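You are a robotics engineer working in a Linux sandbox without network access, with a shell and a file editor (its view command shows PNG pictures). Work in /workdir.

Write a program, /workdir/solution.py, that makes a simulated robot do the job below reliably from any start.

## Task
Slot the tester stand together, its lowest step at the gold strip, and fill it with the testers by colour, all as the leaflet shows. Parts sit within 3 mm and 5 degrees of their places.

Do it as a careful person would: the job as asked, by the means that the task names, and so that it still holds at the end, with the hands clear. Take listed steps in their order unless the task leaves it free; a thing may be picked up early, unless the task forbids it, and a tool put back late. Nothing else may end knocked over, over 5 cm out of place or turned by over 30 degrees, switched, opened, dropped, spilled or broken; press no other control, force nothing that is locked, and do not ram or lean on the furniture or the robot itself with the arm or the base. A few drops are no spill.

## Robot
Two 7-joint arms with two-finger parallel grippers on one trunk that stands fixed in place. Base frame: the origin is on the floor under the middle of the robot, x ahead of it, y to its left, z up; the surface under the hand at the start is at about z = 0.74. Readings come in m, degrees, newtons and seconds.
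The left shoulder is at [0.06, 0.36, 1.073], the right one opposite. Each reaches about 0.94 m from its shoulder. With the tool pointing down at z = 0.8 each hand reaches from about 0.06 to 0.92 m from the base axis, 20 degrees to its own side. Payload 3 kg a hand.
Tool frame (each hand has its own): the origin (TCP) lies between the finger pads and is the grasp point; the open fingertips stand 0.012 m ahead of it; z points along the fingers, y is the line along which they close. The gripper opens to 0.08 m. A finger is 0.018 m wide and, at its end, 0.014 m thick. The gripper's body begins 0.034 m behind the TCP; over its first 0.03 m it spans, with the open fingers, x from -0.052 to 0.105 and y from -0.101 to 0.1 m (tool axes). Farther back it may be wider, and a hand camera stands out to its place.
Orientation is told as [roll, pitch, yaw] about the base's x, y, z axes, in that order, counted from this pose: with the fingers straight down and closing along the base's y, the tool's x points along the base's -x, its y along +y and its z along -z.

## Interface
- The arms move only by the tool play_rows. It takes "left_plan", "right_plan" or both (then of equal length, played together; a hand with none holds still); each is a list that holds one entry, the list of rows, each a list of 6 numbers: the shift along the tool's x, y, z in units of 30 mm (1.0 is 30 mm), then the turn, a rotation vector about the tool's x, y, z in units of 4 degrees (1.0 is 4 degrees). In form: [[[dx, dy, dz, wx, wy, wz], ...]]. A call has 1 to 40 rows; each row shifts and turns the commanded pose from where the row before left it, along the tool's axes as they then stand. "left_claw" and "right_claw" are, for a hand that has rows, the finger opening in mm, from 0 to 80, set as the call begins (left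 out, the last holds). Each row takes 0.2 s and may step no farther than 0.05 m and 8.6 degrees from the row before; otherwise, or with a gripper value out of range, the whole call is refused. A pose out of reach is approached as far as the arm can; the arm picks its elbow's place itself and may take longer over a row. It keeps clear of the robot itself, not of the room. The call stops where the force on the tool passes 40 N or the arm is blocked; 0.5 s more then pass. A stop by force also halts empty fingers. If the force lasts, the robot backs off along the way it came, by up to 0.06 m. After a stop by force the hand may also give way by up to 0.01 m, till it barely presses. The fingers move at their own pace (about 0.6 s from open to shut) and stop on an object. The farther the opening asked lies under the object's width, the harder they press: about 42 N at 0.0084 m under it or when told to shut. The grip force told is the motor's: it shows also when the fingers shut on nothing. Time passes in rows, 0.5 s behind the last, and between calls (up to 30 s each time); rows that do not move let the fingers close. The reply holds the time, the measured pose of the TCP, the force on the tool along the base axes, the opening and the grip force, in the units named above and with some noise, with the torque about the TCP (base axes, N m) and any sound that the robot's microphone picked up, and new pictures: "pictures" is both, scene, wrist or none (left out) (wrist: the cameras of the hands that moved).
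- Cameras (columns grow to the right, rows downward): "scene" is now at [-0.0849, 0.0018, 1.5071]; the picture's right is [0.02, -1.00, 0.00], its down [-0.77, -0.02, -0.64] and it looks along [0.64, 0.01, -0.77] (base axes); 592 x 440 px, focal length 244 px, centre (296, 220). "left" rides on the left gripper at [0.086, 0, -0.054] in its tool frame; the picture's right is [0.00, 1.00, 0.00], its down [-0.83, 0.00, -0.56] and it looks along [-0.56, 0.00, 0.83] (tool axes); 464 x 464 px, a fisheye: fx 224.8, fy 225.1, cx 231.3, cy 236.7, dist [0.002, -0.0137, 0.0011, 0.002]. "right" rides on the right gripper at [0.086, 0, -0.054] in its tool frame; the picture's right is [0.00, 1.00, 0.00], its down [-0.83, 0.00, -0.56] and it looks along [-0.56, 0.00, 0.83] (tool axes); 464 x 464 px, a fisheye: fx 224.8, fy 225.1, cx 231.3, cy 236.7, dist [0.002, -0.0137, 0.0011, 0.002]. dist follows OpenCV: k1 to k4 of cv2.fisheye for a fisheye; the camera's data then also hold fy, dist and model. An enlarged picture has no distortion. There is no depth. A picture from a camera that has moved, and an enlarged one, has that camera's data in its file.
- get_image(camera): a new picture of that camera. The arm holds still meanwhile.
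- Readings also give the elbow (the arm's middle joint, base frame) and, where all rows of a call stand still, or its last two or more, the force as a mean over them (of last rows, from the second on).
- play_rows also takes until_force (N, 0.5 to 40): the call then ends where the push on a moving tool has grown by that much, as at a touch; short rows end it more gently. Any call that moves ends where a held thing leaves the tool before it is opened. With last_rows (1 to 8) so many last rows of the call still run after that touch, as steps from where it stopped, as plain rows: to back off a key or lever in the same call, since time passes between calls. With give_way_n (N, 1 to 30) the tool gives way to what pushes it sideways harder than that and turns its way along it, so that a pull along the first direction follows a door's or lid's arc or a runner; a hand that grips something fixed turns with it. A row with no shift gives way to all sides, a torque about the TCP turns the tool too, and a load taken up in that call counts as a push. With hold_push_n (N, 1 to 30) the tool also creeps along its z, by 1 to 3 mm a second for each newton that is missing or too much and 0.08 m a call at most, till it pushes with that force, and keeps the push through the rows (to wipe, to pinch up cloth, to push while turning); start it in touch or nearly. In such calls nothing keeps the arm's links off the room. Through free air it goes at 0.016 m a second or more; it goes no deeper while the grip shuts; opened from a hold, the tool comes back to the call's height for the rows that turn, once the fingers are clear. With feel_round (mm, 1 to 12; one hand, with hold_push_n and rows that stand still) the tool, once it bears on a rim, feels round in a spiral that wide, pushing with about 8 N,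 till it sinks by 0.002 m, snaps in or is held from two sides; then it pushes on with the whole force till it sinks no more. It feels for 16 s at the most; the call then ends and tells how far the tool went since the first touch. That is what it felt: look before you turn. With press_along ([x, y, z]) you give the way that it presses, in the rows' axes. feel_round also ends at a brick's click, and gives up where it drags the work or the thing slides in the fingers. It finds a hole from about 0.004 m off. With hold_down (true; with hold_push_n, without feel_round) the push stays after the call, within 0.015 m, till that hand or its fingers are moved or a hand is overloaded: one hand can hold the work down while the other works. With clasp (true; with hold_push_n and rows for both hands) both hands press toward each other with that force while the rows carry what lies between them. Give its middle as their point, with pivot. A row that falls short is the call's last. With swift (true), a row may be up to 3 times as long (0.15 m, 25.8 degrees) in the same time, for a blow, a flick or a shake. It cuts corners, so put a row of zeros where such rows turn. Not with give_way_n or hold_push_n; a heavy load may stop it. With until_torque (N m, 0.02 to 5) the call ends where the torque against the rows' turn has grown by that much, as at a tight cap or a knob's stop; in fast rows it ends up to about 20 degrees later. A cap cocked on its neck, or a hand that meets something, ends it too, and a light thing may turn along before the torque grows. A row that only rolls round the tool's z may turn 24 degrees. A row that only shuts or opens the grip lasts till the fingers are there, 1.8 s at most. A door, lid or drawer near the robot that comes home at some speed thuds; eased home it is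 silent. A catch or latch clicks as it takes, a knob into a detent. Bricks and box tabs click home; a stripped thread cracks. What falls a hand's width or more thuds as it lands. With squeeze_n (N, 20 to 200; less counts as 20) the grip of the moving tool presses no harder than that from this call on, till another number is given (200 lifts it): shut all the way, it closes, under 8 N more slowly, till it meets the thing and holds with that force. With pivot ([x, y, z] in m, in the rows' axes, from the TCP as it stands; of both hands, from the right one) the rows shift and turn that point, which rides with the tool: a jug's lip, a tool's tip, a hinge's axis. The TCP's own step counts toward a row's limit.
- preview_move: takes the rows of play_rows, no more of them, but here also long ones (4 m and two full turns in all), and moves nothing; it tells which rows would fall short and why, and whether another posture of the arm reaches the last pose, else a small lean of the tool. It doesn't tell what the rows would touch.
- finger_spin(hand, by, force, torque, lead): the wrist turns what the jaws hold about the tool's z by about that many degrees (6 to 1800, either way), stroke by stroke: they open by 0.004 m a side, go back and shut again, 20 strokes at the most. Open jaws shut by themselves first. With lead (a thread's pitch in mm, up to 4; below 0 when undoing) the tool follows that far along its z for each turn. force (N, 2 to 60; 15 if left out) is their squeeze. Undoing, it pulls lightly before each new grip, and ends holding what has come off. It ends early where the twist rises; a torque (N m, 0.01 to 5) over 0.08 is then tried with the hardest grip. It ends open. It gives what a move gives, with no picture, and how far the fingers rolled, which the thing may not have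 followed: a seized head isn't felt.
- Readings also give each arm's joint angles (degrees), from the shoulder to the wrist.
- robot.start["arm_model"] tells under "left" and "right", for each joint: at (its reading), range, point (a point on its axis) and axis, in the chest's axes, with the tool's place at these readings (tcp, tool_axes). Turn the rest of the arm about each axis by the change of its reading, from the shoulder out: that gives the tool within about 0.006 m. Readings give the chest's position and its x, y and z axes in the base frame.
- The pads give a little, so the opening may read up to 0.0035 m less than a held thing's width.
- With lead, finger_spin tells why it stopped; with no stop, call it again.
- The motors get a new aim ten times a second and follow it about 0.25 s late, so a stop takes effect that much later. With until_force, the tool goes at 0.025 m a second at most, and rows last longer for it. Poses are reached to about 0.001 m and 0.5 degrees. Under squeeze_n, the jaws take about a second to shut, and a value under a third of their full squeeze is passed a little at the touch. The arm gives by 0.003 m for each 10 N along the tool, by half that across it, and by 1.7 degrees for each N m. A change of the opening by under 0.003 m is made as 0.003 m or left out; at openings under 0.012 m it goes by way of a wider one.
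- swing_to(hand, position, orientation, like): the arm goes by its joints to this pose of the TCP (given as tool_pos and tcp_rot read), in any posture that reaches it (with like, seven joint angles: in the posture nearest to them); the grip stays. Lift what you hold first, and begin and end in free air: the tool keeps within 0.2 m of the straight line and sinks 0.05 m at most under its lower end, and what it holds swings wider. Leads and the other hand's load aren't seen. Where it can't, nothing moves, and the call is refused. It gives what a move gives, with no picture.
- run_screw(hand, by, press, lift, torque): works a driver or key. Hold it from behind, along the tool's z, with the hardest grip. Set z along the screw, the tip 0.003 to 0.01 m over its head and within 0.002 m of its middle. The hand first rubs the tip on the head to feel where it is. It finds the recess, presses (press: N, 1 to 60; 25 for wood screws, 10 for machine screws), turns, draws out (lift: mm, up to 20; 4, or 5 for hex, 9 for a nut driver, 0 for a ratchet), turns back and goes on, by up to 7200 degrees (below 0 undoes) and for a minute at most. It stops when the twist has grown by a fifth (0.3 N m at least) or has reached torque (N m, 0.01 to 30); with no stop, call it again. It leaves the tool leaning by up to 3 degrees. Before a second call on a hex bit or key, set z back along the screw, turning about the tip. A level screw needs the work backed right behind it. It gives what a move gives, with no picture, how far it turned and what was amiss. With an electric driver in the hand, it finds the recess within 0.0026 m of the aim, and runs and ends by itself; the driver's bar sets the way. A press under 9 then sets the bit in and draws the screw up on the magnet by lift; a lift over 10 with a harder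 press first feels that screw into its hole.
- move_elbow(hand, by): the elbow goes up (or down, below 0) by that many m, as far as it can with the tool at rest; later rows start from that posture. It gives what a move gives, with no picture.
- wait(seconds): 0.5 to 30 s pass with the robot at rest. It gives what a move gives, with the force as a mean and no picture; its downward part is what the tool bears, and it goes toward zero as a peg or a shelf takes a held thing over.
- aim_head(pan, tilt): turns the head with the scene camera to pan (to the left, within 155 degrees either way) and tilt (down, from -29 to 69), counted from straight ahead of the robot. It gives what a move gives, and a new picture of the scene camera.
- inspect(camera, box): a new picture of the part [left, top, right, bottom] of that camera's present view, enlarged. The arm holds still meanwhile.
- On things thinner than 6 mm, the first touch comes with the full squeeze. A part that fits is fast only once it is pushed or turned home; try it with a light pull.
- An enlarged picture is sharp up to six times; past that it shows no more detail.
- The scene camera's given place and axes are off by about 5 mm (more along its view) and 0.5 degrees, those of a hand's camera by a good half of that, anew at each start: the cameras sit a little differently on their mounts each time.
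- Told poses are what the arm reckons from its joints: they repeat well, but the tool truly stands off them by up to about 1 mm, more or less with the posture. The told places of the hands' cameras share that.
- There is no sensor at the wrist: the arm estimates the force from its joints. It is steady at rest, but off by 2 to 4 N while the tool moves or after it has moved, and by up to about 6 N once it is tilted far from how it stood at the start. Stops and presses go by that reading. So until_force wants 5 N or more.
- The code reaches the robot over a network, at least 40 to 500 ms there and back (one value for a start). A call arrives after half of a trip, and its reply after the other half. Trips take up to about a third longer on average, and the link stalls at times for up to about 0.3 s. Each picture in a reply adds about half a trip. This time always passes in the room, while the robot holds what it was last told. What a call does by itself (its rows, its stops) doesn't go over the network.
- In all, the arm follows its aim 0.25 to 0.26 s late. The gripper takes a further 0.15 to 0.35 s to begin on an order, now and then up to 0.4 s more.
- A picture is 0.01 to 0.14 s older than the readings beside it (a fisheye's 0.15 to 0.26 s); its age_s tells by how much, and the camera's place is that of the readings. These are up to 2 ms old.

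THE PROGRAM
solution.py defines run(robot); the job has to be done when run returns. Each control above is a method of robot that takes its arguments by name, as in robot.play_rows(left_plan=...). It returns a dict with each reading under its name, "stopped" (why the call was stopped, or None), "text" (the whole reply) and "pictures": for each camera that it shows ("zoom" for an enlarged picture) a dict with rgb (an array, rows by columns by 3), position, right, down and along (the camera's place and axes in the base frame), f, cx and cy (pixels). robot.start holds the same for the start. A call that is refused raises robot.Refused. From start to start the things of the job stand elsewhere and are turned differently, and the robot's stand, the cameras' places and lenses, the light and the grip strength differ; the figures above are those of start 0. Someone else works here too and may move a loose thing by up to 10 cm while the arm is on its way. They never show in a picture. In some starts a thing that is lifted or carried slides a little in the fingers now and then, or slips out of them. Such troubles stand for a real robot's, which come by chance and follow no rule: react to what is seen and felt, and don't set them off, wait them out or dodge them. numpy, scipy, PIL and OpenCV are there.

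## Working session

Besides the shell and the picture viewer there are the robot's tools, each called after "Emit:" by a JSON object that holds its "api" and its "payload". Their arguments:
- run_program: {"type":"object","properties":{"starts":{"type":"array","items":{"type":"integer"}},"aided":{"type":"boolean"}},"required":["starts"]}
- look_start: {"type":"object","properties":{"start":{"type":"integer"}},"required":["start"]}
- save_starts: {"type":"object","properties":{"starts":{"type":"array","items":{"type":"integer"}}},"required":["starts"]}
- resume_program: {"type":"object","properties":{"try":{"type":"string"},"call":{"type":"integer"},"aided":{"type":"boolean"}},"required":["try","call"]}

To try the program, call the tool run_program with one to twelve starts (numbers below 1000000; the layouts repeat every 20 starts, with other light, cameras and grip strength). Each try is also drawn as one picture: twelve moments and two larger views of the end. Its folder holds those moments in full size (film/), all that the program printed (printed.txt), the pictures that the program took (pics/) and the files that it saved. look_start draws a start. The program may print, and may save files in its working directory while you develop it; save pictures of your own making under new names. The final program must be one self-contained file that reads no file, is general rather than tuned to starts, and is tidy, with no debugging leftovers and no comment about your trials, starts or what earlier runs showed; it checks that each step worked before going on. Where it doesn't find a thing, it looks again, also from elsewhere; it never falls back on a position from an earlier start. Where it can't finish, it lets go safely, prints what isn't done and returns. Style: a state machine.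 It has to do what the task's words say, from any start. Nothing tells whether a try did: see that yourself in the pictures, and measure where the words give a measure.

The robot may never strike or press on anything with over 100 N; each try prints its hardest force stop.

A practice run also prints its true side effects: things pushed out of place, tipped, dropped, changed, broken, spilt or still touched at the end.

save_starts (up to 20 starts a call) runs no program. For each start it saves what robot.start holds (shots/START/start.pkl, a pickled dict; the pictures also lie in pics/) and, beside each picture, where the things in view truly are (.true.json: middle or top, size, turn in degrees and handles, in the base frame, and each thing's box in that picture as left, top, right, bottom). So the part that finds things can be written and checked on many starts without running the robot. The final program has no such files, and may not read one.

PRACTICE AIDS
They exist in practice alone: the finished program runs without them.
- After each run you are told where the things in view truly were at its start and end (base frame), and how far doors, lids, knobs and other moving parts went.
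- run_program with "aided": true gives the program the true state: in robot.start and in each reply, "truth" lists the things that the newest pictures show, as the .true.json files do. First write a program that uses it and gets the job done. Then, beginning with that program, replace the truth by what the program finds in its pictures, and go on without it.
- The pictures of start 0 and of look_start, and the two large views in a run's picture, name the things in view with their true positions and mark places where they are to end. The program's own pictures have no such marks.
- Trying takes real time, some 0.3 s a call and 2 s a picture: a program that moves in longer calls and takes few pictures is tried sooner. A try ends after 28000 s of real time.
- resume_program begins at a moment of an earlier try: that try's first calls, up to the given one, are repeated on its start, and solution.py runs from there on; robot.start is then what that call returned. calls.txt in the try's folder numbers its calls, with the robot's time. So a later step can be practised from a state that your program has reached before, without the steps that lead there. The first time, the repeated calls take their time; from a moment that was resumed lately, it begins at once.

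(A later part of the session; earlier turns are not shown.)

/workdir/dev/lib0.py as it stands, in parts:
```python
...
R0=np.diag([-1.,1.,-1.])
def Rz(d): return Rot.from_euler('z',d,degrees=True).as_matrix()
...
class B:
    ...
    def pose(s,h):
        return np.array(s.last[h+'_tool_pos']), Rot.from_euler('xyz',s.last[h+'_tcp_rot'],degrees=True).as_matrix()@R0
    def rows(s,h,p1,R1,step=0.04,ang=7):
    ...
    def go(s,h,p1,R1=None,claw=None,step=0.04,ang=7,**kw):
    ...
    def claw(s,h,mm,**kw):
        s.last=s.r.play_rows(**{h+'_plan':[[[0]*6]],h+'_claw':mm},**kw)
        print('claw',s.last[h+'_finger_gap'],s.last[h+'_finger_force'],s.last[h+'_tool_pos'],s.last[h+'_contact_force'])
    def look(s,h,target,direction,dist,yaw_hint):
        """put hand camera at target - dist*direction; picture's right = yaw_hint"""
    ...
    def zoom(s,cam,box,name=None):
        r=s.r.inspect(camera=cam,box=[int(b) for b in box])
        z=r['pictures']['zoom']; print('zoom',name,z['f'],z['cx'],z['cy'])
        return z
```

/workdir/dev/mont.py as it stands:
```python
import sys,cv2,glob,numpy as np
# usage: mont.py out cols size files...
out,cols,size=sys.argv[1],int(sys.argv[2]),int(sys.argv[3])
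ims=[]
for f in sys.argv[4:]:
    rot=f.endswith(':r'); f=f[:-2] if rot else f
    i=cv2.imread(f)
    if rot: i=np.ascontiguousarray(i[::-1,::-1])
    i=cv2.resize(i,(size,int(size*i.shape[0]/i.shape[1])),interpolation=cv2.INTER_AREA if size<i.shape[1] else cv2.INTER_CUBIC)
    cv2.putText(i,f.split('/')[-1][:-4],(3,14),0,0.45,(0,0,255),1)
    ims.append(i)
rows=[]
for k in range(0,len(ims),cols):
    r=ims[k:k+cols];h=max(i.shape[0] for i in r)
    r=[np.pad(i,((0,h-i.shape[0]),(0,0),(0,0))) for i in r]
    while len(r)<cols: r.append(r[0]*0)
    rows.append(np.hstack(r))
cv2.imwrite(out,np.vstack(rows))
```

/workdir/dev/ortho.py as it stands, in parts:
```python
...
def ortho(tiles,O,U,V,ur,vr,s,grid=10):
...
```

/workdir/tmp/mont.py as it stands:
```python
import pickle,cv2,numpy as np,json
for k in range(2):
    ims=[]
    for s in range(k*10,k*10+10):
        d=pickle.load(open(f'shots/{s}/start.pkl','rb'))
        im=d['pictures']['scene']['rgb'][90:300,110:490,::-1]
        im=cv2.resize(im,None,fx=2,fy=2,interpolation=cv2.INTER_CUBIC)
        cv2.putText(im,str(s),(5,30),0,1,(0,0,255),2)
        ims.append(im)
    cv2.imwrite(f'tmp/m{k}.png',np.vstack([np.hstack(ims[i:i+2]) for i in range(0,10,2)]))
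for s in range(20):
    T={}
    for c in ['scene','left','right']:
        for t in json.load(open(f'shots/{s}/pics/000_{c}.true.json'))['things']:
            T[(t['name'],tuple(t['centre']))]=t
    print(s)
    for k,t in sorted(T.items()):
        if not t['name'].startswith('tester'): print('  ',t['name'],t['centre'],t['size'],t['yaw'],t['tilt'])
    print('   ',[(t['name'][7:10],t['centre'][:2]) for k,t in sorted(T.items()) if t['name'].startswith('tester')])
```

```bash
cd /workdir; cat runs/007_start0/printed.txt | grep -v "^left_\|chest\|head pan"
```

```text
move [-0.4  0.3 -0.3] [-0.2  0.1 -0.1] [-0.4, -1.1, -0.2] 1.4
wait [-0.2 -0.4 -0.5] [0. 0. 0.] [0.4, -1.5, 0.2] 2.5
wait [-0.2 -0.4 -0.5] [0. 0. 0.] [0.4, -1.5, 0.3] 3.6
wait [-0.2 -0.4 -0.5] [0. 0. 0.] [0.4, -1.5, 0.3] 4.7
zero [-0.2 -0.4 -0.5] [0. 0. 0.] [0.4, -1.5, 0.2] 5.5
zero [-0.2 -0.4 -0.5] [0. 0. 0.] [0.4, -1.5, 0.3] 6.2
zero [-0.2 -0.4 -0.5] [0. 0. 0.] [0.4, -1.5, 0.2] 7.0
corr [0.7 0.9 0.6] [0. 0. 0.] [-0.5, -1.3, -0.5] 7.8
corr [-0.3 -0.2 -0.8] [0. 0. 0.] [0.5, 0.9, 1.1] 8.6
corr [-0.4 -0.3  0.2] [0. 0. 0.] [0.2, 0.3, 0.2] 9.4
corr [ 0.7 -0.2  0.5] [0. 0. 0.] [-0.6, -0.1, 0.3] 10.2
corr [-0.4  0.6 -0.8] [0. 0. 0.] [0.3, -0.4, 0.2] 10.9
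corr [ 0.4 -0.3  0.7] [0. 0. 0.] [-1.1, 0.4, -0.1] 11.7
y+.3 [-0.1 -0.2  0.6] [0. 0. 0.] [-1.5, -0.1, -0.7] 12.5
y+.3 [-0.1 -0.2  0.6] [0. 0. 0.] [-1.5, -0.1, -0.6] 13.3
y+.3 [0.  0.7 0.5] [0. 0. 0.] [-0.3, -0.6, 0.5] 14.1
y+.3 [0.  0.7 0.4] [0. 0. 0.] [-0.3, -0.5, 0.4] 14.9
y+.3 [0.  0.7 0.5] [0. 0. 0.] [-0.4, -0.6, 0.4] 15.6
y+.3 [-0.1  1.9  0.4] [0. 0. 0.] [-1.3, -1.4, 0.6] 16.4
y+.3 [-0.1  1.8  0.3] [0. 0. 0.] [-1.3, -1.3, 0.7] 17.2
y+.3 [-0.1  1.8  0.4] [0. 0. 0.] [-1.3, -1.3, 0.6] 18.0
y-.3 [-0.1  1.8  0.4] [0. 0. 0.] [-1.4, -1.3, 0.6] 18.8
y-.3 [-0.1  1.8  0.4] [0. 0. 0.] [-1.3, -1.3, 0.6] 19.6
y-.3 [0.  0.5 0.4] [0. 0. 0.] [-1.1, -1.0, 0.4] 20.3
y-.3 [0.  0.6 0.6] [0. 0. 0.] [-1.1, -0.9, 0.5] 21.1
y-.3 [0.  0.6 0.5] [0. 0. 0.] [-1.1, -1.0, 0.5] 21.9
y-.3 [0.  0.6 0.6] [0. 0. 0.] [-1.1, -1.0, 0.5] 22.7
y-.3 [-0.2  0.   0.2] [0. 0. 0.] [-0.6, -0.4, -0.3] 23.5
y-.3 [-0.1  0.1  0.3] [0. 0. 0.] [-0.5, -0.5, -0.4] 24.3
rz+.2 [-0.2  0.1  0.2] [0. 0. 0.] [-0.5, -0.4, -0.4] 25.0
rz+.2 [-0.2  0.1  0.2] [ 0.   0.  -0.5] [-0.3, 0.0, -0.5] 25.8
rz+.2 [-0.2  0.1  0.2] [ 0.   0.  -0.5] [-0.3, 0.1, -0.5] 26.6
rz+.2 [-0.2  0.1  0.2] [ 0.   0.  -0.5] [-0.3, 0.1, -0.5] 27.4
rz+.2 [-0.2  0.1  0.2] [ 0.  0. -1.] [-0.7, -0.1, -0.1] 28.2
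rz+.2 [-0.2  0.1  0.2] [ 0.  0. -1.] [-0.7, -0.1, -0.1] 28.9
z-12 [ -0.1  -0.3 -11.6] [ 0.  0. -1.] [-1.0, 0.2, 1.0] 29.9
z-12 [  0.2   0.  -23.2] [ 0.  0. -1.] [0.3, -0.7, 1.8] 30.9
z-12 [  0.2  -0.4 -35.5] [ 0.  0. -1.] [-1.7, 0.3, 1.2] 31.9
z-12 [  0.1  -0.3 -47.2] [ 0.  0. -1.] [0.2, 0.6, 0.2] 32.9
z-12 [  0.1  -0.2 -59.7] [ 0.   0.1 -1. ] [-0.6, -0.1, 1.0] 33.9
z-12 [ -0.4  -0.3 -71.2] [ 0.  0. -1.] [0.9, 0.1, 1.4] 34.9
right -> [ 0.6   -0.025  0.95 ] at [ 0.6006 -0.0251  0.9496] [0.0, 0.1, 89.9] F [0.6, -0.7, 0.2] gap 0.0 32.3 q [9.7, 24.5, 24.3, 106.0, -12.6, 52.1, -50.1] 
right -> [ 0.6   -0.025  0.8  ] at [ 0.6001 -0.025   0.7999] [0.0, 0.1, 89.7] F [-0.3, 0.6, 0.1] gap 0.0 32.9 q [13.7, 39.7, 18.8, 106.3, -20.0, 37.2, -45.2] 
right -> [ 0.6   -0.025  0.77 ] at [ 0.5991 -0.0239  0.7781] [0.1, 0.1, 90.2] F [-0.5, 1.5, 0.6] gap 0.0 32.2 q [14.4, 42.3, 17.9, 105.6, -21.0, 35.4, -45.0] stopped in row 1 (right hand): the force on the tool changed by as much as was asked; the commanded pose now lies on the row's line, as far along as the tool got
]
right_tool_pos: [0.5715, -0.0221, 0.7781]
right_tcp_rot: [-0.8, -0.4, 90.2]
right_contact_force: [12.6, 2.1, 21.8]
right_wrist_torque: [-0.12, 0.07, 0.05]
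right_finger_gap: 0.0
right_finger_force: 32.1
right_joint angles: [15.2, 39.3, 17.8, 111.7, -21.8, 31.4, -42.3]
right_elbow: [0.3051, -0.267, 1.268]
right joints allow a turn about the tool's z of: [210.0, -190.0]
0.5, -0.2]
right_tool_pos: [0.5348, -0.0214, 0.7781]
right_tcp_rot: [-0.8, -0.4, 90.2]
right_contact_force: [9.9, 1.9, 31.9]
right_wrist_torque: [-0.06, 0.32, 0.17]
right_finger_gap: 0.0
right_finger_force: 32.2
right_joint angles: [16.3, 35.9, 17.8, 118.3, -22.5, 28.1, -39.3]
right_elbow: [0.2919, -0.2661, 1.283]
right joints allow a turn about the tool's z of: [210.0, -190.0]
right -> [ 0.5348 -0.0214  0.8781] at [ 0.5291 -0.0244  0.8604] [0.1, 0.0, 90.2] F [-0.4, 0.4, -0.9] gap 0.0 32.5 q [11.9, 25.0, 23.6, 121.2, -16.3, 36.9, -43.5] 
```

```bash
cd /workdir
cat dev/lib0.py > solution.py; cat >> solution.py <<'E'
def both(b,pl,pr):
    L=b.rows('left',pl,R0,0.045);R=b.rows('right',pr,R0,0.045)
    n=max(len(L),len(R))+2
    b.last=b.r.play_rows(left_plan=[L+[[0]*6]*(n-len(L))],right_plan=[R+[[0]*6]*(n-len(R))])
def run(robot):
    b=B(robot); S={}
    both(b,[0.42,0.3,1.12],[0.42,-0.3,1.12])
    S['left']=robot.get_image(camera='left')['pictures']['left']
    S['right']=robot.get_image(camera='right')['pictures']['right']
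    both(b,[0.36,0.6,1.15],[0.36,-0.6,1.15])
    s=S['scene']=robot.get_image(camera='scene')['pictures']['scene']
    def pr(P):
        d=np.array(P)-s['position'];return np.array([s['cx']+s['f']*(d@s['right'])/(d@s['along']),s['cy']+s['f']*(d@s['down'])/(d@s['along'])])
    S['tiles']=[]
    for P in ([0.52,0.3,0.76],[0.52,-0.26,0.76]):
        u=pr(P); S['tiles'].append(b.zoom('scene',[u[0]-105,u[1]-78,u[0]+105,u[1]+78]))
    u=pr([0.85,0.28,0.82]); S['leaf']=b.zoom('scene',[u[0]-66,u[1]-49,u[0]+66,u[1]+49])
    pickle.dump(S,open('survey.pkl','wb'))
E
```

```text
(no output)
```

Emit:
{"api": "run_program", "payload": {"starts": [20,21,22,23,24,25,26,27,28,29]}}

```text
start 20: the program ran to its end; ended at 7 s after 8 calls; force stops 0; side effects: none; picture: runs/008_start20/film.png
truly, at the start (base frame, m): stand plinth middle [0.588, -0.025, 0.753], turned -7.0 degrees; stepped cheek middle [0.635, -0.192, 0.82], turned 0.0 degrees; stepped cheek middle [0.634, -0.242, 0.82], turned 0.0 degrees; cross brace middle [0.634, -0.292, 0.766], turned 0.0 degrees; header sign middle [0.634, -0.342, 0.801], turned 0.0 degrees; tester pot middle [0.379, -0.223, 0.76], turned 20.0 degrees; tester pot middle [0.343, 0.102, 0.76], turned 78.0 degrees; tester pot middle [0.343, -0.374, 0.76], turned -153.0 degrees; pot shelf middle [0.561, 0.3, 0.746], turned 3.0 degrees; tester dropper middle [0.482, 0.5, 0.784], turned 134.0 degrees; tester dropper middle [0.405, -0.32, 0.784], turned -160.0 degrees; tester dropper middle [0.408, 0.093, 0.784], turned 99.0 degrees; tester dropper middle [0.409, -0.04, 0.784], turned -175.0 degrees; bottle shelf middle [0.566, 0.216, 0.746], turned 0.0 degrees; tester spray middle [0.394, 0.018, 0.784], turned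 -60.0 degrees; tester spray middle [0.588, -0.447, 0.784], turned 37.0 degrees
truly, at the end (base frame, m): stand plinth middle [0.588, -0.025, 0.753], turned -7.0 degrees; stepped cheek middle [0.635, -0.192, 0.82], turned 0.0 degrees; stepped cheek middle [0.634, -0.242, 0.82], turned 0.0 degrees; cross brace middle [0.634, -0.292, 0.766], turned 0.0 degrees; header sign middle [0.634, -0.342, 0.801], turned 0.0 degrees; tester pot middle [0.379, -0.223, 0.76], turned 20.0 degrees; tester pot middle [0.343, 0.102, 0.76], turned 78.0 degrees; tester pot middle [0.343, -0.374, 0.76], turned -153.0 degrees; pot shelf middle [0.561, 0.3, 0.746], turned 3.0 degrees; tester dropper middle [0.482, 0.5, 0.784], turned 134.0 degrees; tester dropper middle [0.405, -0.32, 0.784], turned -160.0 degrees; tester dropper middle [0.408, 0.093, 0.784], turned 99.0 degrees; tester dropper middle [0.409, -0.04, 0.784], turned -175.0 degrees; bottle shelf middle [0.566, 0.216, 0.746], turned 0.0 degrees; tester spray middle [0.394, 0.018, 0.784], turned -60.0 degrees; tester spray middle [0.588, -0.447, 0.784], turned 37.0 degrees
zoom None 784.7 527.2 208.7
zoom None 784.7 70.5 200.3
zoom None 1248.4 578.5 525.0

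start 21: the program ran to its end; ended at 6 s after 8 calls; force stops 0; side effects: none; picture: runs/008_start21/film.png
truly, at the start (base frame, m): stand plinth middle [0.722, 0.112, 0.753], turned -92.0 degrees; stepped cheek middle [0.706, -0.13, 0.82], turned 16.0 degrees; stepped cheek middle [0.719, -0.178, 0.82], turned 16.0 degrees; cross brace middle [0.733, -0.226, 0.766], turned 16.0 degrees; header sign middle [0.747, -0.274, 0.801], turned 16.0 degrees; tester pot middle [0.528, 0.037, 0.76], turned -57.0 degrees; tester pot middle [0.433, 0.261, 0.76], turned 125.0 degrees; tester pot middle [0.461, -0.334, 0.76], turned -69.0 degrees; pot shelf middle [0.695, 0.416, 0.746], turned 1.0 degrees; tester dropper middle [0.779, 0.581, 0.784], turned -26.0 degrees; tester dropper middle [0.5, -0.138, 0.784], turned -74.0 degrees; tester dropper middle [0.473, -0.027, 0.784], turned -34.0 degrees; tester dropper middle [0.423, 0.359, 0.784], turned 79.0 degrees; bottle shelf middle [0.691, 0.312, 0.746], turned 2.0 degrees; tester spray middle [0.614, 0.581, 0.784], turned 174.0 degrees; tester spray middle [0.441, -0.208, 0.784], turned -9.0 degrees
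truly, at the end (base frame, m): stand plinth middle [0.722, 0.112, 0.753], turned -92.0 degrees; stepped cheek middle [0.706, -0.13, 0.82], turned 16.0 degrees; stepped cheek middle [0.719, -0.178, 0.82], turned 16.0 degrees; cross brace middle [0.733, -0.226, 0.766], turned 16.0 degrees; header sign middle [0.747, -0.274, 0.801], turned 16.0 degrees; tester pot middle [0.528, 0.037, 0.76], turned -57.0 degrees; tester pot middle [0.433, 0.261, 0.76], turned 125.0 degrees; tester pot middle [0.461, -0.334, 0.76], turned -69.0 degrees; pot shelf middle [0.695, 0.416, 0.746], turned 1.0 degrees; tester dropper middle [0.779, 0.581, 0.784], turned -26.0 degrees; tester dropper middle [0.5, -0.138, 0.784], turned -74.0 degrees; tester dropper middle [0.473, -0.027, 0.784], turned -34.0 degrees; tester dropper middle [0.423, 0.359, 0.784], turned 79.0 degrees; bottle shelf middle [0.691, 0.312, 0.746], turned 2.0 degrees; tester spray middle [0.614, 0.581, 0.784], turned 174.0 degrees; tester spray middle [0.441, -0.208, 0.784], turned -9.0 degrees
zoom None 665.2 428.5 205.9
zoom None 665.2 39.5 160.8
zoom None 1058.2 412.6 462.2

start 22: the program ran to its end; ended at 6 s after 8 calls; force stops 0; side effects: none; picture: runs/008_start22/film.png
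truly, at the start (base frame, m): stand plinth middle [0.591, 0.016, 0.753], turned -101.0 degrees; stepped cheek middle [0.59, -0.181, 0.82], turned 2.0 degrees; stepped cheek middle [0.592, -0.231, 0.82], turned 2.0 degrees; cross brace middle [0.594, -0.281, 0.766], turned 2.0 degrees; header sign middle [0.596, -0.331, 0.801], turned 2.0 degrees; tester pot middle [0.433, -0.407, 0.76], turned -12.0 degrees; tester pot middle [0.34, 0.242, 0.76], turned -74.0 degrees; tester pot middle [0.373, -0.21, 0.76], turned 105.0 degrees; pot shelf middle [0.589, 0.322, 0.746], turned -1.0 degrees; tester dropper middle [0.413, 0.209, 0.784], turned -92.0 degrees; tester dropper middle [0.642, -0.395, 0.784], turned -61.0 degrees; tester dropper middle [0.346, -0.117, 0.784], turned 28.0 degrees; tester dropper middle [0.413, -0.121, 0.784], turned 5.0 degrees; bottle shelf middle [0.589, 0.222, 0.746], turned 2.0 degrees; tester spray middle [0.41, -0.046, 0.784], turned -177.0 degrees; tester spray middle [0.513, -0.436, 0.784], turned -116.0 degrees
truly, at the end (base frame, m): stand plinth middle [0.591, 0.016, 0.753], turned -101.0 degrees; stepped cheek middle [0.59, -0.181, 0.82], turned 2.0 degrees; stepped cheek middle [0.592, -0.231, 0.82], turned 2.0 degrees; cross brace middle [0.594, -0.281, 0.766], turned 2.0 degrees; header sign middle [0.596, -0.331, 0.801], turned 2.0 degrees; tester pot middle [0.433, -0.407, 0.76], turned -12.0 degrees; tester pot middle [0.34, 0.242, 0.76], turned -74.0 degrees; tester pot middle [0.373, -0.21, 0.76], turned 105.0 degrees; pot shelf middle [0.589, 0.322, 0.746], turned -1.0 degrees; tester dropper middle [0.413, 0.209, 0.784], turned -92.0 degrees; tester dropper middle [0.642, -0.395, 0.784], turned -61.0 degrees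; tester dropper middle [0.346, -0.117, 0.784], turned 28.0 degrees; tester dropper middle [0.413, -0.121, 0.784], turned 5.0 degrees; bottle shelf middle [0.589, 0.222, 0.746], turned 2.0 degrees; tester spray middle [0.41, -0.046, 0.784], turned -177.0 degrees; tester spray middle [0.513, -0.436, 0.784], turned -116.0 degrees
zoom None 756.0 515.9 225.6
zoom None 756.0 76.1 217.2
zoom None 1202.7 565.1 542.9

start 23: the program ran to its end; ended at 8 s after 8 calls; force stops 0; side effects: none; picture: runs/008_start23/film.png
truly, at the start (base frame, m): stand plinth middle [0.606, 0.054, 0.753], turned 82.0 degrees; stepped cheek middle [0.585, -0.135, 0.82], turned 0.0 degrees; stepped cheek middle [0.585, -0.185, 0.82], turned 0.0 degrees; cross brace middle [0.585, -0.235, 0.766], turned 0.0 degrees; header sign middle [0.585, -0.285, 0.801], turned 0.0 degrees; tester pot middle [0.366, -0.243, 0.76], turned 164.0 degrees; tester pot middle [0.414, 0.079, 0.76], turned 178.0 degrees; tester pot middle [0.397, -0.157, 0.76], turned -120.0 degrees; pot shelf middle [0.578, 0.356, 0.746], turned -2.0 degrees; tester dropper middle [0.402, 0.309, 0.784], turned -134.0 degrees; tester dropper middle [0.412, -0.337, 0.784], turned -33.0 degrees; tester dropper middle [0.361, -0.091, 0.784], turned -93.0 degrees; tester dropper middle [0.431, -0.042, 0.784], turned 69.0 degrees; bottle shelf middle [0.566, 0.257, 0.746], turned -4.0 degrees; tester spray middle [0.409, 0.016, 0.784], turned 133.0 degrees; tester spray middle [0.624, -0.36, 0.784], turned -44.0 degrees
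truly, at the end (base frame, m): stand plinth middle [0.606, 0.054, 0.753], turned 82.0 degrees; stepped cheek middle [0.585, -0.135, 0.82], turned 0.0 degrees; stepped cheek middle [0.585, -0.185, 0.82], turned 0.0 degrees; cross brace middle [0.585, -0.235, 0.766], turned 0.0 degrees; header sign middle [0.585, -0.285, 0.801], turned 0.0 degrees; tester pot middle [0.366, -0.243, 0.76], turned 164.0 degrees; tester pot middle [0.414, 0.079, 0.76], turned 178.0 degrees; tester pot middle [0.397, -0.157, 0.76], turned -120.0 degrees; pot shelf middle [0.578, 0.356, 0.746], turned -2.0 degrees; tester dropper middle [0.402, 0.309, 0.784], turned -134.0 degrees; tester dropper middle [0.412, -0.337, 0.784], turned -33.0 degrees; tester dropper middle [0.361, -0.091, 0.784], turned -93.0 degrees; tester dropper middle [0.431, -0.042, 0.784], turned 69.0 degrees; bottle shelf middle [0.566, 0.257, 0.746], turned -4.0 degrees; tester spray middle [0.409, 0.016, 0.784], turned 133.0 degrees; tester spray middle [0.624, -0.36, 0.784], turned -44.0 degrees
zoom None 634.9 400.3 242.6
zoom None 634.9 31.0 186.2
zoom None 1010.1 367.8 502.5

start 24: the program ran to its end; ended at 8 s after 8 calls; force stops 0; side effects: none; picture: runs/008_start24/film.png
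truly, at the start (base frame, m): stand plinth middle [0.592, -0.071, 0.753], turned -86.0 degrees; stepped cheek middle [0.632, -0.265, 0.82], turned -1.0 degrees; stepped cheek middle [0.631, -0.315, 0.82], turned -1.0 degrees; cross brace middle [0.629, -0.365, 0.766], turned -1.0 degrees; header sign middle [0.628, -0.415, 0.801], turned -1.0 degrees; tester pot middle [0.422, -0.031, 0.76], turned 132.0 degrees; tester pot middle [0.355, 0.161, 0.76], turned -76.0 degrees; tester pot middle [0.347, -0.376, 0.76], turned 179.0 degrees; pot shelf middle [0.604, 0.214, 0.746], turned 0.0 degrees; tester dropper middle [0.401, 0.284, 0.784], turned -179.0 degrees; tester dropper middle [0.407, -0.422, 0.784], turned -167.0 degrees; tester dropper middle [0.33, -0.268, 0.784], turned 80.0 degrees; tester dropper middle [0.373, 0.098, 0.784], turned -157.0 degrees; bottle shelf middle [0.567, 0.128, 0.746], turned -2.0 degrees; tester spray middle [0.424, -0.296, 0.784], turned 43.0 degrees; tester spray middle [0.353, -0.158, 0.784], turned 22.0 degrees
truly, at the end (base frame, m): stand plinth middle [0.592, -0.071, 0.753], turned -86.0 degrees; stepped cheek middle [0.632, -0.265, 0.82], turned -1.0 degrees; stepped cheek middle [0.631, -0.315, 0.82], turned -1.0 degrees; cross brace middle [0.629, -0.365, 0.766], turned -1.0 degrees; header sign middle [0.628, -0.415, 0.801], turned -1.0 degrees; tester pot middle [0.422, -0.031, 0.76], turned 132.0 degrees; tester pot middle [0.355, 0.161, 0.76], turned -76.0 degrees; tester pot middle [0.347, -0.376, 0.76], turned 179.0 degrees; pot shelf middle [0.604, 0.214, 0.746], turned 0.0 degrees; tester dropper middle [0.401, 0.284, 0.784], turned -179.0 degrees; tester dropper middle [0.407, -0.422, 0.784], turned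 -167.0 degrees; tester dropper middle [0.33, -0.268, 0.784], turned 80.0 degrees; tester dropper middle [0.373, 0.098, 0.784], turned -157.0 degrees; bottle shelf middle [0.567, 0.128, 0.746], turned -2.0 degrees; tester spray middle [0.424, -0.296, 0.784], turned 43.0 degrees; tester spray middle [0.353, -0.158, 0.784], turned 22.0 degrees
zoom None 712.4 546.9 194.6
zoom None 712.4 132.5 211.5
zoom None 1133.3 632.4 480.1

start 25: the program ran to its end; ended at 7 s after 8 calls; force stops 0; side effects: none; picture: runs/008_start25/film.png
truly, at the start (base frame, m): stand plinth middle [0.597, 0.009, 0.753], turned -97.0 degrees; stepped cheek middle [0.617, -0.207, 0.82], turned 3.0 degrees; stepped cheek middle [0.619, -0.257, 0.82], turned 3.0 degrees; cross brace middle [0.621, -0.307, 0.766], turned 3.0 degrees; header sign middle [0.624, -0.357, 0.801], turned 3.0 degrees; tester pot middle [0.418, -0.169, 0.76], turned 30.0 degrees; tester pot middle [0.471, 0.387, 0.76], turned -69.0 degrees; tester pot middle [0.43, -0.333, 0.76], turned 40.0 degrees; pot shelf middle [0.58, 0.306, 0.746], turned -1.0 degrees; tester dropper middle [0.375, 0.309, 0.784], turned 77.0 degrees; tester dropper middle [0.374, -0.233, 0.784], turned 12.0 degrees; tester dropper middle [0.379, 0.141, 0.784], turned 161.0 degrees; tester dropper middle [0.405, -0.053, 0.784], turned -148.0 degrees; bottle shelf middle [0.586, 0.216, 0.746], turned -6.0 degrees; tester spray middle [0.329, 0.001, 0.784], turned -26.0 degrees; tester spray middle [0.328, -0.108, 0.784], turned 114.0 degrees
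truly, at the end (base frame, m): stand plinth middle [0.597, 0.009, 0.753], turned -97.0 degrees; stepped cheek middle [0.617, -0.207, 0.82], turned 3.0 degrees; stepped cheek middle [0.619, -0.257, 0.82], turned 3.0 degrees; cross brace middle [0.621, -0.307, 0.766], turned 3.0 degrees; header sign middle [0.624, -0.357, 0.801], turned 3.0 degrees; tester pot middle [0.418, -0.169, 0.76], turned 30.0 degrees; tester pot middle [0.471, 0.387, 0.76], turned -69.0 degrees; tester pot middle [0.43, -0.333, 0.76], turned 40.0 degrees; pot shelf middle [0.58, 0.306, 0.746], turned -1.0 degrees; tester dropper middle [0.375, 0.309, 0.784], turned 77.0 degrees; tester dropper middle [0.374, -0.233, 0.784], turned 12.0 degrees; tester dropper middle [0.379, 0.141, 0.784], turned 161.0 degrees; tester dropper middle [0.405, -0.053, 0.784], turned -148.0 degrees; bottle shelf middle [0.586, 0.216, 0.746], turned -6.0 degrees; tester spray middle [0.329, 0.001, 0.784], turned -26.0 degrees; tester spray middle [0.328, -0.108, 0.784], turned 114.0 degrees
zoom None 648.3 417.2 256.6
zoom None 648.3 39.5 205.9
zoom None 1031.3 394.7 533.9

start 26: the program ran to its end; ended at 6 s after 8 calls; force stops 0; side effects: none; picture: runs/008_start26/film.png
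truly, at the start (base frame, m): stand plinth middle [0.676, -0.07, 0.753], turned -176.0 degrees; stepped cheek middle [0.596, -0.249, 0.82], turned 5.0 degrees; stepped cheek middle [0.601, -0.299, 0.82], turned 5.0 degrees; cross brace middle [0.605, -0.349, 0.766], turned 5.0 degrees; header sign middle [0.609, -0.399, 0.801], turned 5.0 degrees; tester pot middle [0.314, -0.109, 0.76], turned -36.0 degrees; tester pot middle [0.423, 0.025, 0.76], turned -53.0 degrees; tester pot middle [0.343, -0.305, 0.76], turned 130.0 degrees; pot shelf middle [0.504, 0.468, 0.746], turned 178.0 degrees; tester dropper middle [0.353, 0.165, 0.784], turned 56.0 degrees; tester dropper middle [0.549, -0.478, 0.784], turned -56.0 degrees; tester dropper middle [0.367, 0.335, 0.784], turned 57.0 degrees; tester dropper middle [0.385, -0.162, 0.784], turned 161.0 degrees; bottle shelf middle [0.532, 0.187, 0.746], turned 13.0 degrees; tester spray middle [0.566, 0.097, 0.784], turned 72.0 degrees; tester spray middle [0.391, -0.048, 0.784], turned -102.0 degrees
truly, at the end (base frame, m): stand plinth middle [0.676, -0.07, 0.753], turned -176.0 degrees; stepped cheek middle [0.596, -0.249, 0.82], turned 5.0 degrees; stepped cheek middle [0.601, -0.299, 0.82], turned 5.0 degrees; cross brace middle [0.605, -0.349, 0.766], turned 5.0 degrees; header sign middle [0.609, -0.399, 0.801], turned 5.0 degrees; tester pot middle [0.314, -0.109, 0.76], turned -36.0 degrees; tester pot middle [0.423, 0.025, 0.76], turned -53.0 degrees; tester pot middle [0.343, -0.305, 0.76], turned 130.0 degrees; pot shelf middle [0.504, 0.468, 0.746], turned 178.0 degrees; tester dropper middle [0.353, 0.165, 0.784], turned 56.0 degrees; tester dropper middle [0.549, -0.478, 0.784], turned -56.0 degrees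; tester dropper middle [0.367, 0.335, 0.784], turned 57.0 degrees; tester dropper middle [0.385, -0.162, 0.784], turned 161.0 degrees; bottle shelf middle [0.532, 0.187, 0.746], turned 13.0 degrees; tester spray middle [0.566, 0.097, 0.784], turned 72.0 degrees; tester spray middle [0.391, -0.048, 0.784], turned -102.0 degrees
zoom None 826.6 555.4 225.6
zoom None 826.6 73.3 225.6
zoom None 1315.1 627.9 574.3

start 27: the program ran to its end; ended at 6 s after 8 calls; force stops 0; side effects: none; picture: runs/008_start27/film.png
truly, at the start (base frame, m): stand plinth middle [0.738, 0.064, 0.753], turned -105.0 degrees; stepped cheek middle [0.807, -0.163, 0.82], turned -4.0 degrees; stepped cheek middle [0.803, -0.213, 0.82], turned -4.0 degrees; cross brace middle [0.8, -0.262, 0.766], turned -4.0 degrees; header sign middle [0.796, -0.312, 0.801], turned -4.0 degrees; tester pot middle [0.512, -0.166, 0.76], turned -174.0 degrees; tester pot middle [0.62, 0.466, 0.76], turned 97.0 degrees; tester pot middle [0.597, -0.199, 0.76], turned 18.0 degrees; pot shelf middle [0.695, 0.359, 0.746], turned 3.0 degrees; tester dropper middle [0.515, 0.023, 0.784], turned 33.0 degrees; tester dropper middle [0.479, -0.316, 0.784], turned -100.0 degrees; tester dropper middle [0.5, 0.399, 0.784], turned -58.0 degrees; tester dropper middle [0.499, -0.058, 0.784], turned 74.0 degrees; bottle shelf middle [0.719, 0.279, 0.746], turned -2.0 degrees; tester spray middle [0.481, 0.275, 0.784], turned 23.0 degrees; tester spray middle [0.496, 0.189, 0.784], turned 140.0 degrees
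truly, at the end (base frame, m): stand plinth middle [0.738, 0.064, 0.753], turned -105.0 degrees; stepped cheek middle [0.807, -0.163, 0.82], turned -4.0 degrees; stepped cheek middle [0.803, -0.213, 0.82], turned -4.0 degrees; cross brace middle [0.8, -0.262, 0.766], turned -4.0 degrees; header sign middle [0.796, -0.312, 0.801], turned -4.0 degrees; tester pot middle [0.512, -0.166, 0.76], turned -174.0 degrees; tester pot middle [0.62, 0.466, 0.76], turned 97.0 degrees; tester pot middle [0.597, -0.199, 0.76], turned 18.0 degrees; pot shelf middle [0.695, 0.359, 0.746], turned 3.0 degrees; tester dropper middle [0.515, 0.023, 0.784], turned 33.0 degrees; tester dropper middle [0.479, -0.316, 0.784], turned -100.0 degrees; tester dropper middle [0.5, 0.399, 0.784], turned -58.0 degrees; tester dropper middle [0.499, -0.058, 0.784], turned 74.0 degrees; bottle shelf middle [0.719, 0.279, 0.746], turned -2.0 degrees; tester spray middle [0.481, 0.275, 0.784], turned 23.0 degrees; tester spray middle [0.496, 0.189, 0.784], turned 140.0 degrees
zoom None 833.9 484.9 203.1
zoom None 833.9 0.0 160.8
zoom None 1326.7 488.8 525.0

start 28: the program ran to its end; ended at 6 s after 8 calls; force stops 0; side effects: none; picture: runs/008_start28/film.png
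truly, at the start (base frame, m): stand plinth middle [0.613, -0.032, 0.753], turned -84.0 degrees; stepped cheek middle [0.596, -0.229, 0.82], turned -1.0 degrees; stepped cheek middle [0.595, -0.279, 0.82], turned -1.0 degrees; cross brace middle [0.594, -0.329, 0.766], turned -1.0 degrees; header sign middle [0.593, -0.379, 0.801], turned -1.0 degrees; tester pot middle [0.419, -0.149, 0.76], turned 37.0 degrees; tester pot middle [0.405, 0.095, 0.76], turned -83.0 degrees; tester pot middle [0.348, -0.245, 0.76], turned 59.0 degrees; pot shelf middle [0.55, 0.276, 0.746], turned 0.0 degrees; tester dropper middle [0.401, 0.213, 0.784], turned 150.0 degrees; tester dropper middle [0.765, -0.443, 0.784], turned 167.0 degrees; tester dropper middle [0.367, 0.348, 0.784], turned 18.0 degrees; tester dropper middle [0.36, -0.019, 0.784], turned 141.0 degrees; bottle shelf middle [0.586, 0.175, 0.746], turned -3.0 degrees; tester spray middle [0.333, 0.112, 0.784], turned -16.0 degrees; tester spray middle [0.464, -0.501, 0.784], turned -48.0 degrees
truly, at the end (base frame, m): stand plinth middle [0.613, -0.032, 0.753], turned -84.0 degrees; stepped cheek middle [0.596, -0.229, 0.82], turned -1.0 degrees; stepped cheek middle [0.595, -0.279, 0.82], turned -1.0 degrees; cross brace middle [0.594, -0.329, 0.766], turned -1.0 degrees; header sign middle [0.593, -0.379, 0.801], turned -1.0 degrees; tester pot middle [0.419, -0.149, 0.76], turned 37.0 degrees; tester pot middle [0.405, 0.095, 0.76], turned -83.0 degrees; tester pot middle [0.348, -0.245, 0.76], turned 59.0 degrees; pot shelf middle [0.55, 0.276, 0.746], turned 0.0 degrees; tester dropper middle [0.401, 0.213, 0.784], turned 150.0 degrees; tester dropper middle [0.765, -0.443, 0.784], turned 167.0 degrees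; tester dropper middle [0.367, 0.348, 0.784], turned 18.0 degrees; tester dropper middle [0.36, -0.019, 0.784], turned 141.0 degrees; bottle shelf middle [0.586, 0.175, 0.746], turned -3.0 degrees; tester spray middle [0.333, 0.112, 0.784], turned -16.0 degrees; tester spray middle [0.464, -0.501, 0.784], turned -48.0 degrees
zoom None 836.2 566.6 214.4
zoom None 836.2 78.9 220.0
zoom None 1330.3 645.8 560.8

start 29: the program ran to its end; ended at 6 s after 8 calls; force stops 0; side effects: none; picture: runs/008_start29/film.png
truly, at the start (base frame, m): stand plinth middle [0.808, 0.091, 0.753], turned -180.0 degrees; stepped cheek middle [0.716, -0.075, 0.82], turned 4.0 degrees; stepped cheek middle [0.72, -0.125, 0.82], turned 4.0 degrees; cross brace middle [0.724, -0.175, 0.766], turned 4.0 degrees; header sign middle [0.727, -0.225, 0.801], turned 4.0 degrees; tester pot middle [0.516, 0.09, 0.76], turned -132.0 degrees; tester pot middle [0.487, 0.006, 0.76], turned 178.0 degrees; tester pot middle [0.443, -0.285, 0.76], turned -24.0 degrees; pot shelf middle [0.695, 0.413, 0.746], turned -179.0 degrees; tester dropper middle [0.483, 0.214, 0.784], turned -97.0 degrees; tester dropper middle [0.499, -0.166, 0.784], turned -85.0 degrees; tester dropper middle [0.603, 0.026, 0.784], turned 42.0 degrees; tester dropper middle [0.429, -0.185, 0.784], turned -3.0 degrees; bottle shelf middle [0.697, 0.323, 0.746], turned 2.0 degrees; tester spray middle [0.425, 0.384, 0.784], turned -59.0 degrees; tester spray middle [0.438, -0.101, 0.784], turned 62.0 degrees
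truly, at the end (base frame, m): stand plinth middle [0.808, 0.091, 0.753], turned -180.0 degrees; stepped cheek middle [0.716, -0.075, 0.82], turned 4.0 degrees; stepped cheek middle [0.72, -0.125, 0.82], turned 4.0 degrees; cross brace middle [0.724, -0.175, 0.766], turned 4.0 degrees; header sign middle [0.727, -0.225, 0.801], turned 4.0 degrees; tester pot middle [0.516, 0.09, 0.76], turned -132.0 degrees; tester pot middle [0.487, 0.006, 0.76], turned 178.0 degrees; tester pot middle [0.443, -0.285, 0.76], turned -24.0 degrees; pot shelf middle [0.695, 0.413, 0.746], turned -179.0 degrees; tester dropper middle [0.483, 0.214, 0.784], turned -97.0 degrees; tester dropper middle [0.499, -0.166, 0.784], turned -85.0 degrees; tester dropper middle [0.603, 0.026, 0.784], turned 42.0 degrees; tester dropper middle [0.429, -0.185, 0.784], turned -3.0 degrees; bottle shelf middle [0.697, 0.323, 0.746], turned 2.0 degrees; tester spray middle [0.425, 0.384, 0.784], turned -59.0 degrees; tester spray middle [0.438, -0.101, 0.784], turned 62.0 degrees
zoom None 623.7 468.0 177.7
zoom None 623.7 104.3 163.6
zoom None 992.2 493.3 403.9
```

```bash
cd /workdir; ls -d runs/*; ls -la --time-style=full-iso runs/*start2?/survey.pkl
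```

```text
runs/002_start1
runs/003_start0
runs/004_start0
runs/005_start0
runs/006_start0
runs/007_start0
runs/008_start20
runs/008_start21
runs/008_start22
runs/008_start23
runs/008_start24
runs/008_start25
runs/008_start26
runs/008_start27
runs/008_start28
runs/008_start29
-rw-r--r-- 1 agent agent 4420104 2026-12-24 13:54:42.233056686 +0000 runs/008_start20/survey.pkl
-rw-r--r-- 1 agent agent 4420104 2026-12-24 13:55:26.451771219 +0000 runs/008_start21/survey.pkl
-rw-r--r-- 1 agent agent 4420104 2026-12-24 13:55:20.403770964 +0000 runs/008_start22/survey.pkl
-rw-r--r-- 1 agent agent 4420104 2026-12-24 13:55:26.915771239 +0000 runs/008_start23/survey.pkl
-rw-r--r-- 1 agent agent 4420104 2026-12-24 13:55:22.613731598 +0000 runs/008_start24/survey.pkl
-rw-r--r-- 1 agent agent 4420104 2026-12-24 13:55:44.979772001 +0000 runs/008_start25/survey.pkl
-rw-r--r-- 1 agent agent 4420104 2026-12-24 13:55:45.683772030 +0000 runs/008_start26/survey.pkl
-rw-r--r-- 1 agent agent 4420104 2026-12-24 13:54:57.315769990 +0000 runs/008_start27/survey.pkl
-rw-r--r-- 1 agent agent 4420104 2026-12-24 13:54:52.223769775 +0000 runs/008_start28/survey.pkl
-rw-r--r-- 1 agent agent 4420104 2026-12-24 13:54:55.610646174 +0000 runs/008_start29/survey.pkl
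```

```bash
cd /workdir; cat > tmp/o.py <<'E'
import pickle,cv2,numpy as np
ims=[]
for s in range(20,30):
    S=pickle.load(open(f'runs/008_start{s}/survey.pkl','rb'))
    ims.append(S['leaf']['rgb'][150:420,280:560,::-1])
a=np.vstack([np.hstack(ims[:5]),np.hstack(ims[5:])])
S=pickle.load(open(f'runs/008_start27/survey.pkl','rb'))
b=np.hstack([S['tiles'][0]['rgb'],S['tiles'][1]['rgb']])[...,::-1]
b=np.pad(b,((0,0),(0,a.shape[1]-b.shape[1]),(0,0)))
cv2.imwrite('tmp/a.png',np.vstack([a,b]))
E
python3 tmp/o.py
```

```text
(no output)
```

View /workdir/tmp/a.png

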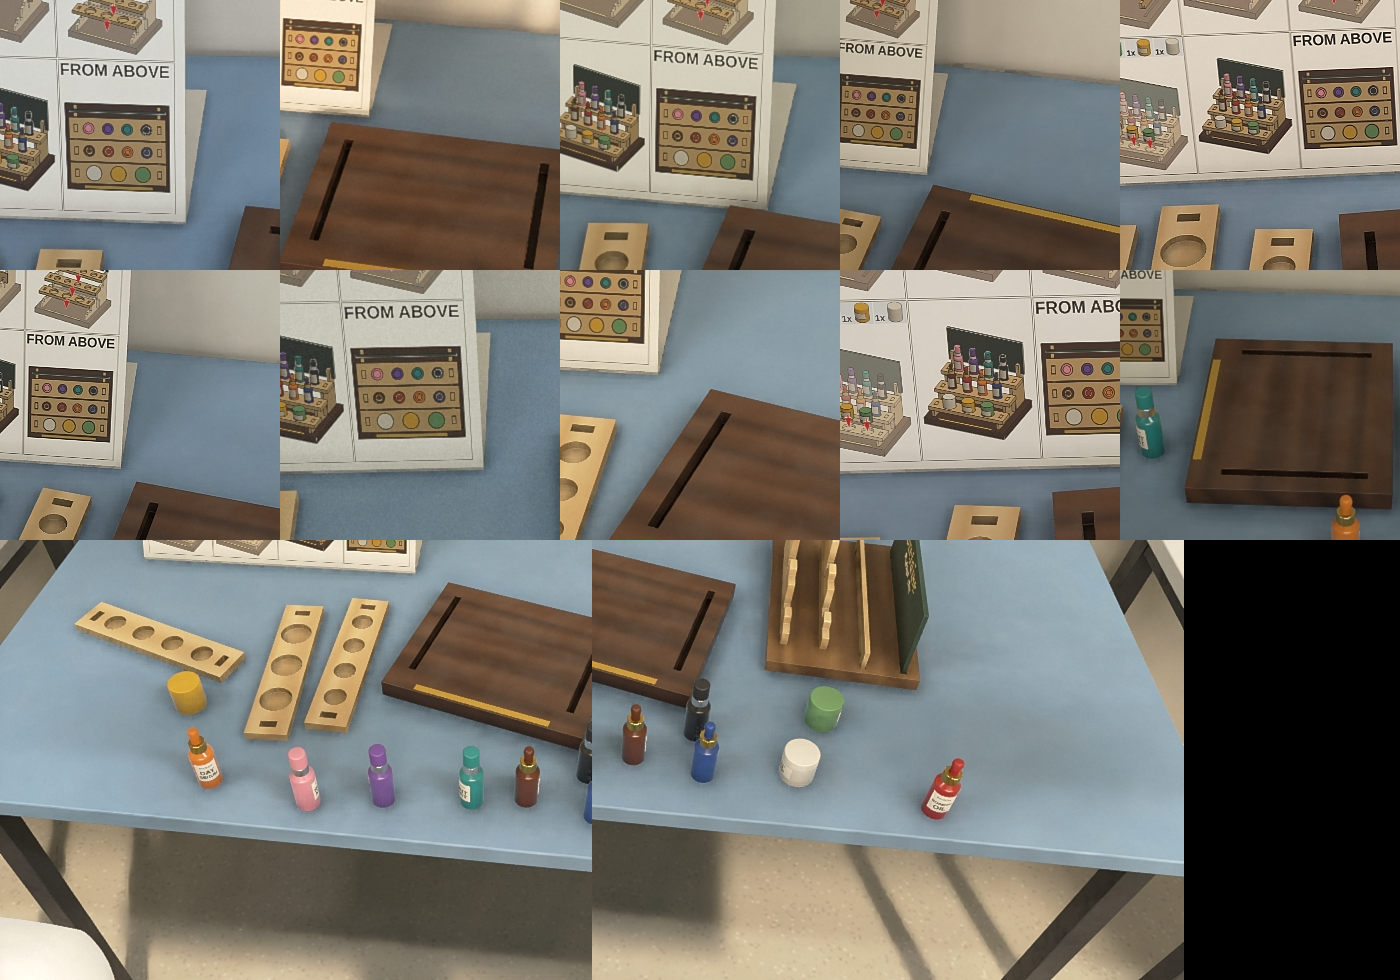

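```bash
cd /workdir; cat dev/lib0.py > solution.py; cat >> solution.py <<'E'
def proj(b,h,P):
    p,R=b.pose(h)
    C=np.array([[0,1,0],[-.8277,0,-.5612],[-.5612,0,.8277]]).T
    c=(R@C).T@(np.array(P)-p-R@np.array([.086,0,-.054]))
    r=np.hypot(c[0],c[1]);t=np.arctan2(r,c[2])
    return np.array([231.3,236.7])+225*t*c[:2]/max(r,1e-9)
def run(robot):
    b=B(robot); S={}
    def tiles(name,h,pts,half=45):
        S[name]=[]; b.last=robot.wait(seconds=0.5); S[name+'_pose']=b.pose('right')
        for P in pts:
            u=proj(b,h,P); S[name].append(b.zoom(h,[u[0]-half,u[1]-half,u[0]+half,u[1]+half],name))
        pickle.dump(S,open('tiles.pkl','wb'))
    H=np.array([0.5,-0.15,1.0])
    b.go('right',H,R0,claw=40)
    b.go('left',[0.47,0.4,1.05],Rz(-90)@R0)
    b.look('left',H+[0,0,0.05],[0,-1,0],0.45,[1,0,0])
    tiles('hand_x','left',[H+[0,0,0.07]],80)
    b.go('right',H,Rz(90)@R0)
    tiles('hand_y','left',[H+[0,0,0.07]],80)
    tiles('fing_y','left',[H+[0,0,0.02]],35)
    for name,xy,z in (('spray',[0.588,-0.447],0.815),('drop',[0.405,-0.32],0.803),('pot',[0.379,-0.223],0.772)):
        Y=Rz(0 if name!='spray' else 90)@R0
        if name=='spray': xy=[0.394,0.018]; Y=Rz(90)@R0
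        b.go('right',xy+[0.95],Y,claw=50)
        b.go('right',xy+[z],Y,step=0.02)
        b.claw('right',0)
        b.go('right',xy+[0.95],Y)
        b.go('right',H+[0,0.1,0.08],Rz(90)@R0)
        tiles(name,'left',[H+[0,0.1,0.06]],40)
        robot.get_image(camera='right')
        b.go('right',xy+[0.95],Y)
        b.go('right',xy+[z+0.0005],Y,step=0.02)
        b.claw('right',50)
        b.go('right',xy+[0.95],Y)
    b.go('right',[0.659,-0.192,0.95],R0,claw=30)
    b.go('right',[0.659,-0.192,0.835],R0,step=0.01,until_force=8)
    b.claw('right',0)
    b.go('right',[0.659,-0.192,0.95],R0)
    b.go('right',H+[0,0.1,0.02],R0)
    tiles('cheek','left',[H+[0.04,0.1,0.05]],40)
    robot.get_image(camera='right')
    b.go('right',H+[0,0.1,0.12],Rz(90)@R0)
    tiles('cheek_y','left',[H+[0,0.1,0.04]],30)
    b.go('right',[0.55,-0.3,1.1],R0)
    b.go('left',[0.4,0.5,1.15],None)
    b.zoom('scene',[330,150,410,235]); 
    b.zoom('scene',[150,105,300,205]); 
E
```

```text
(no output)
```

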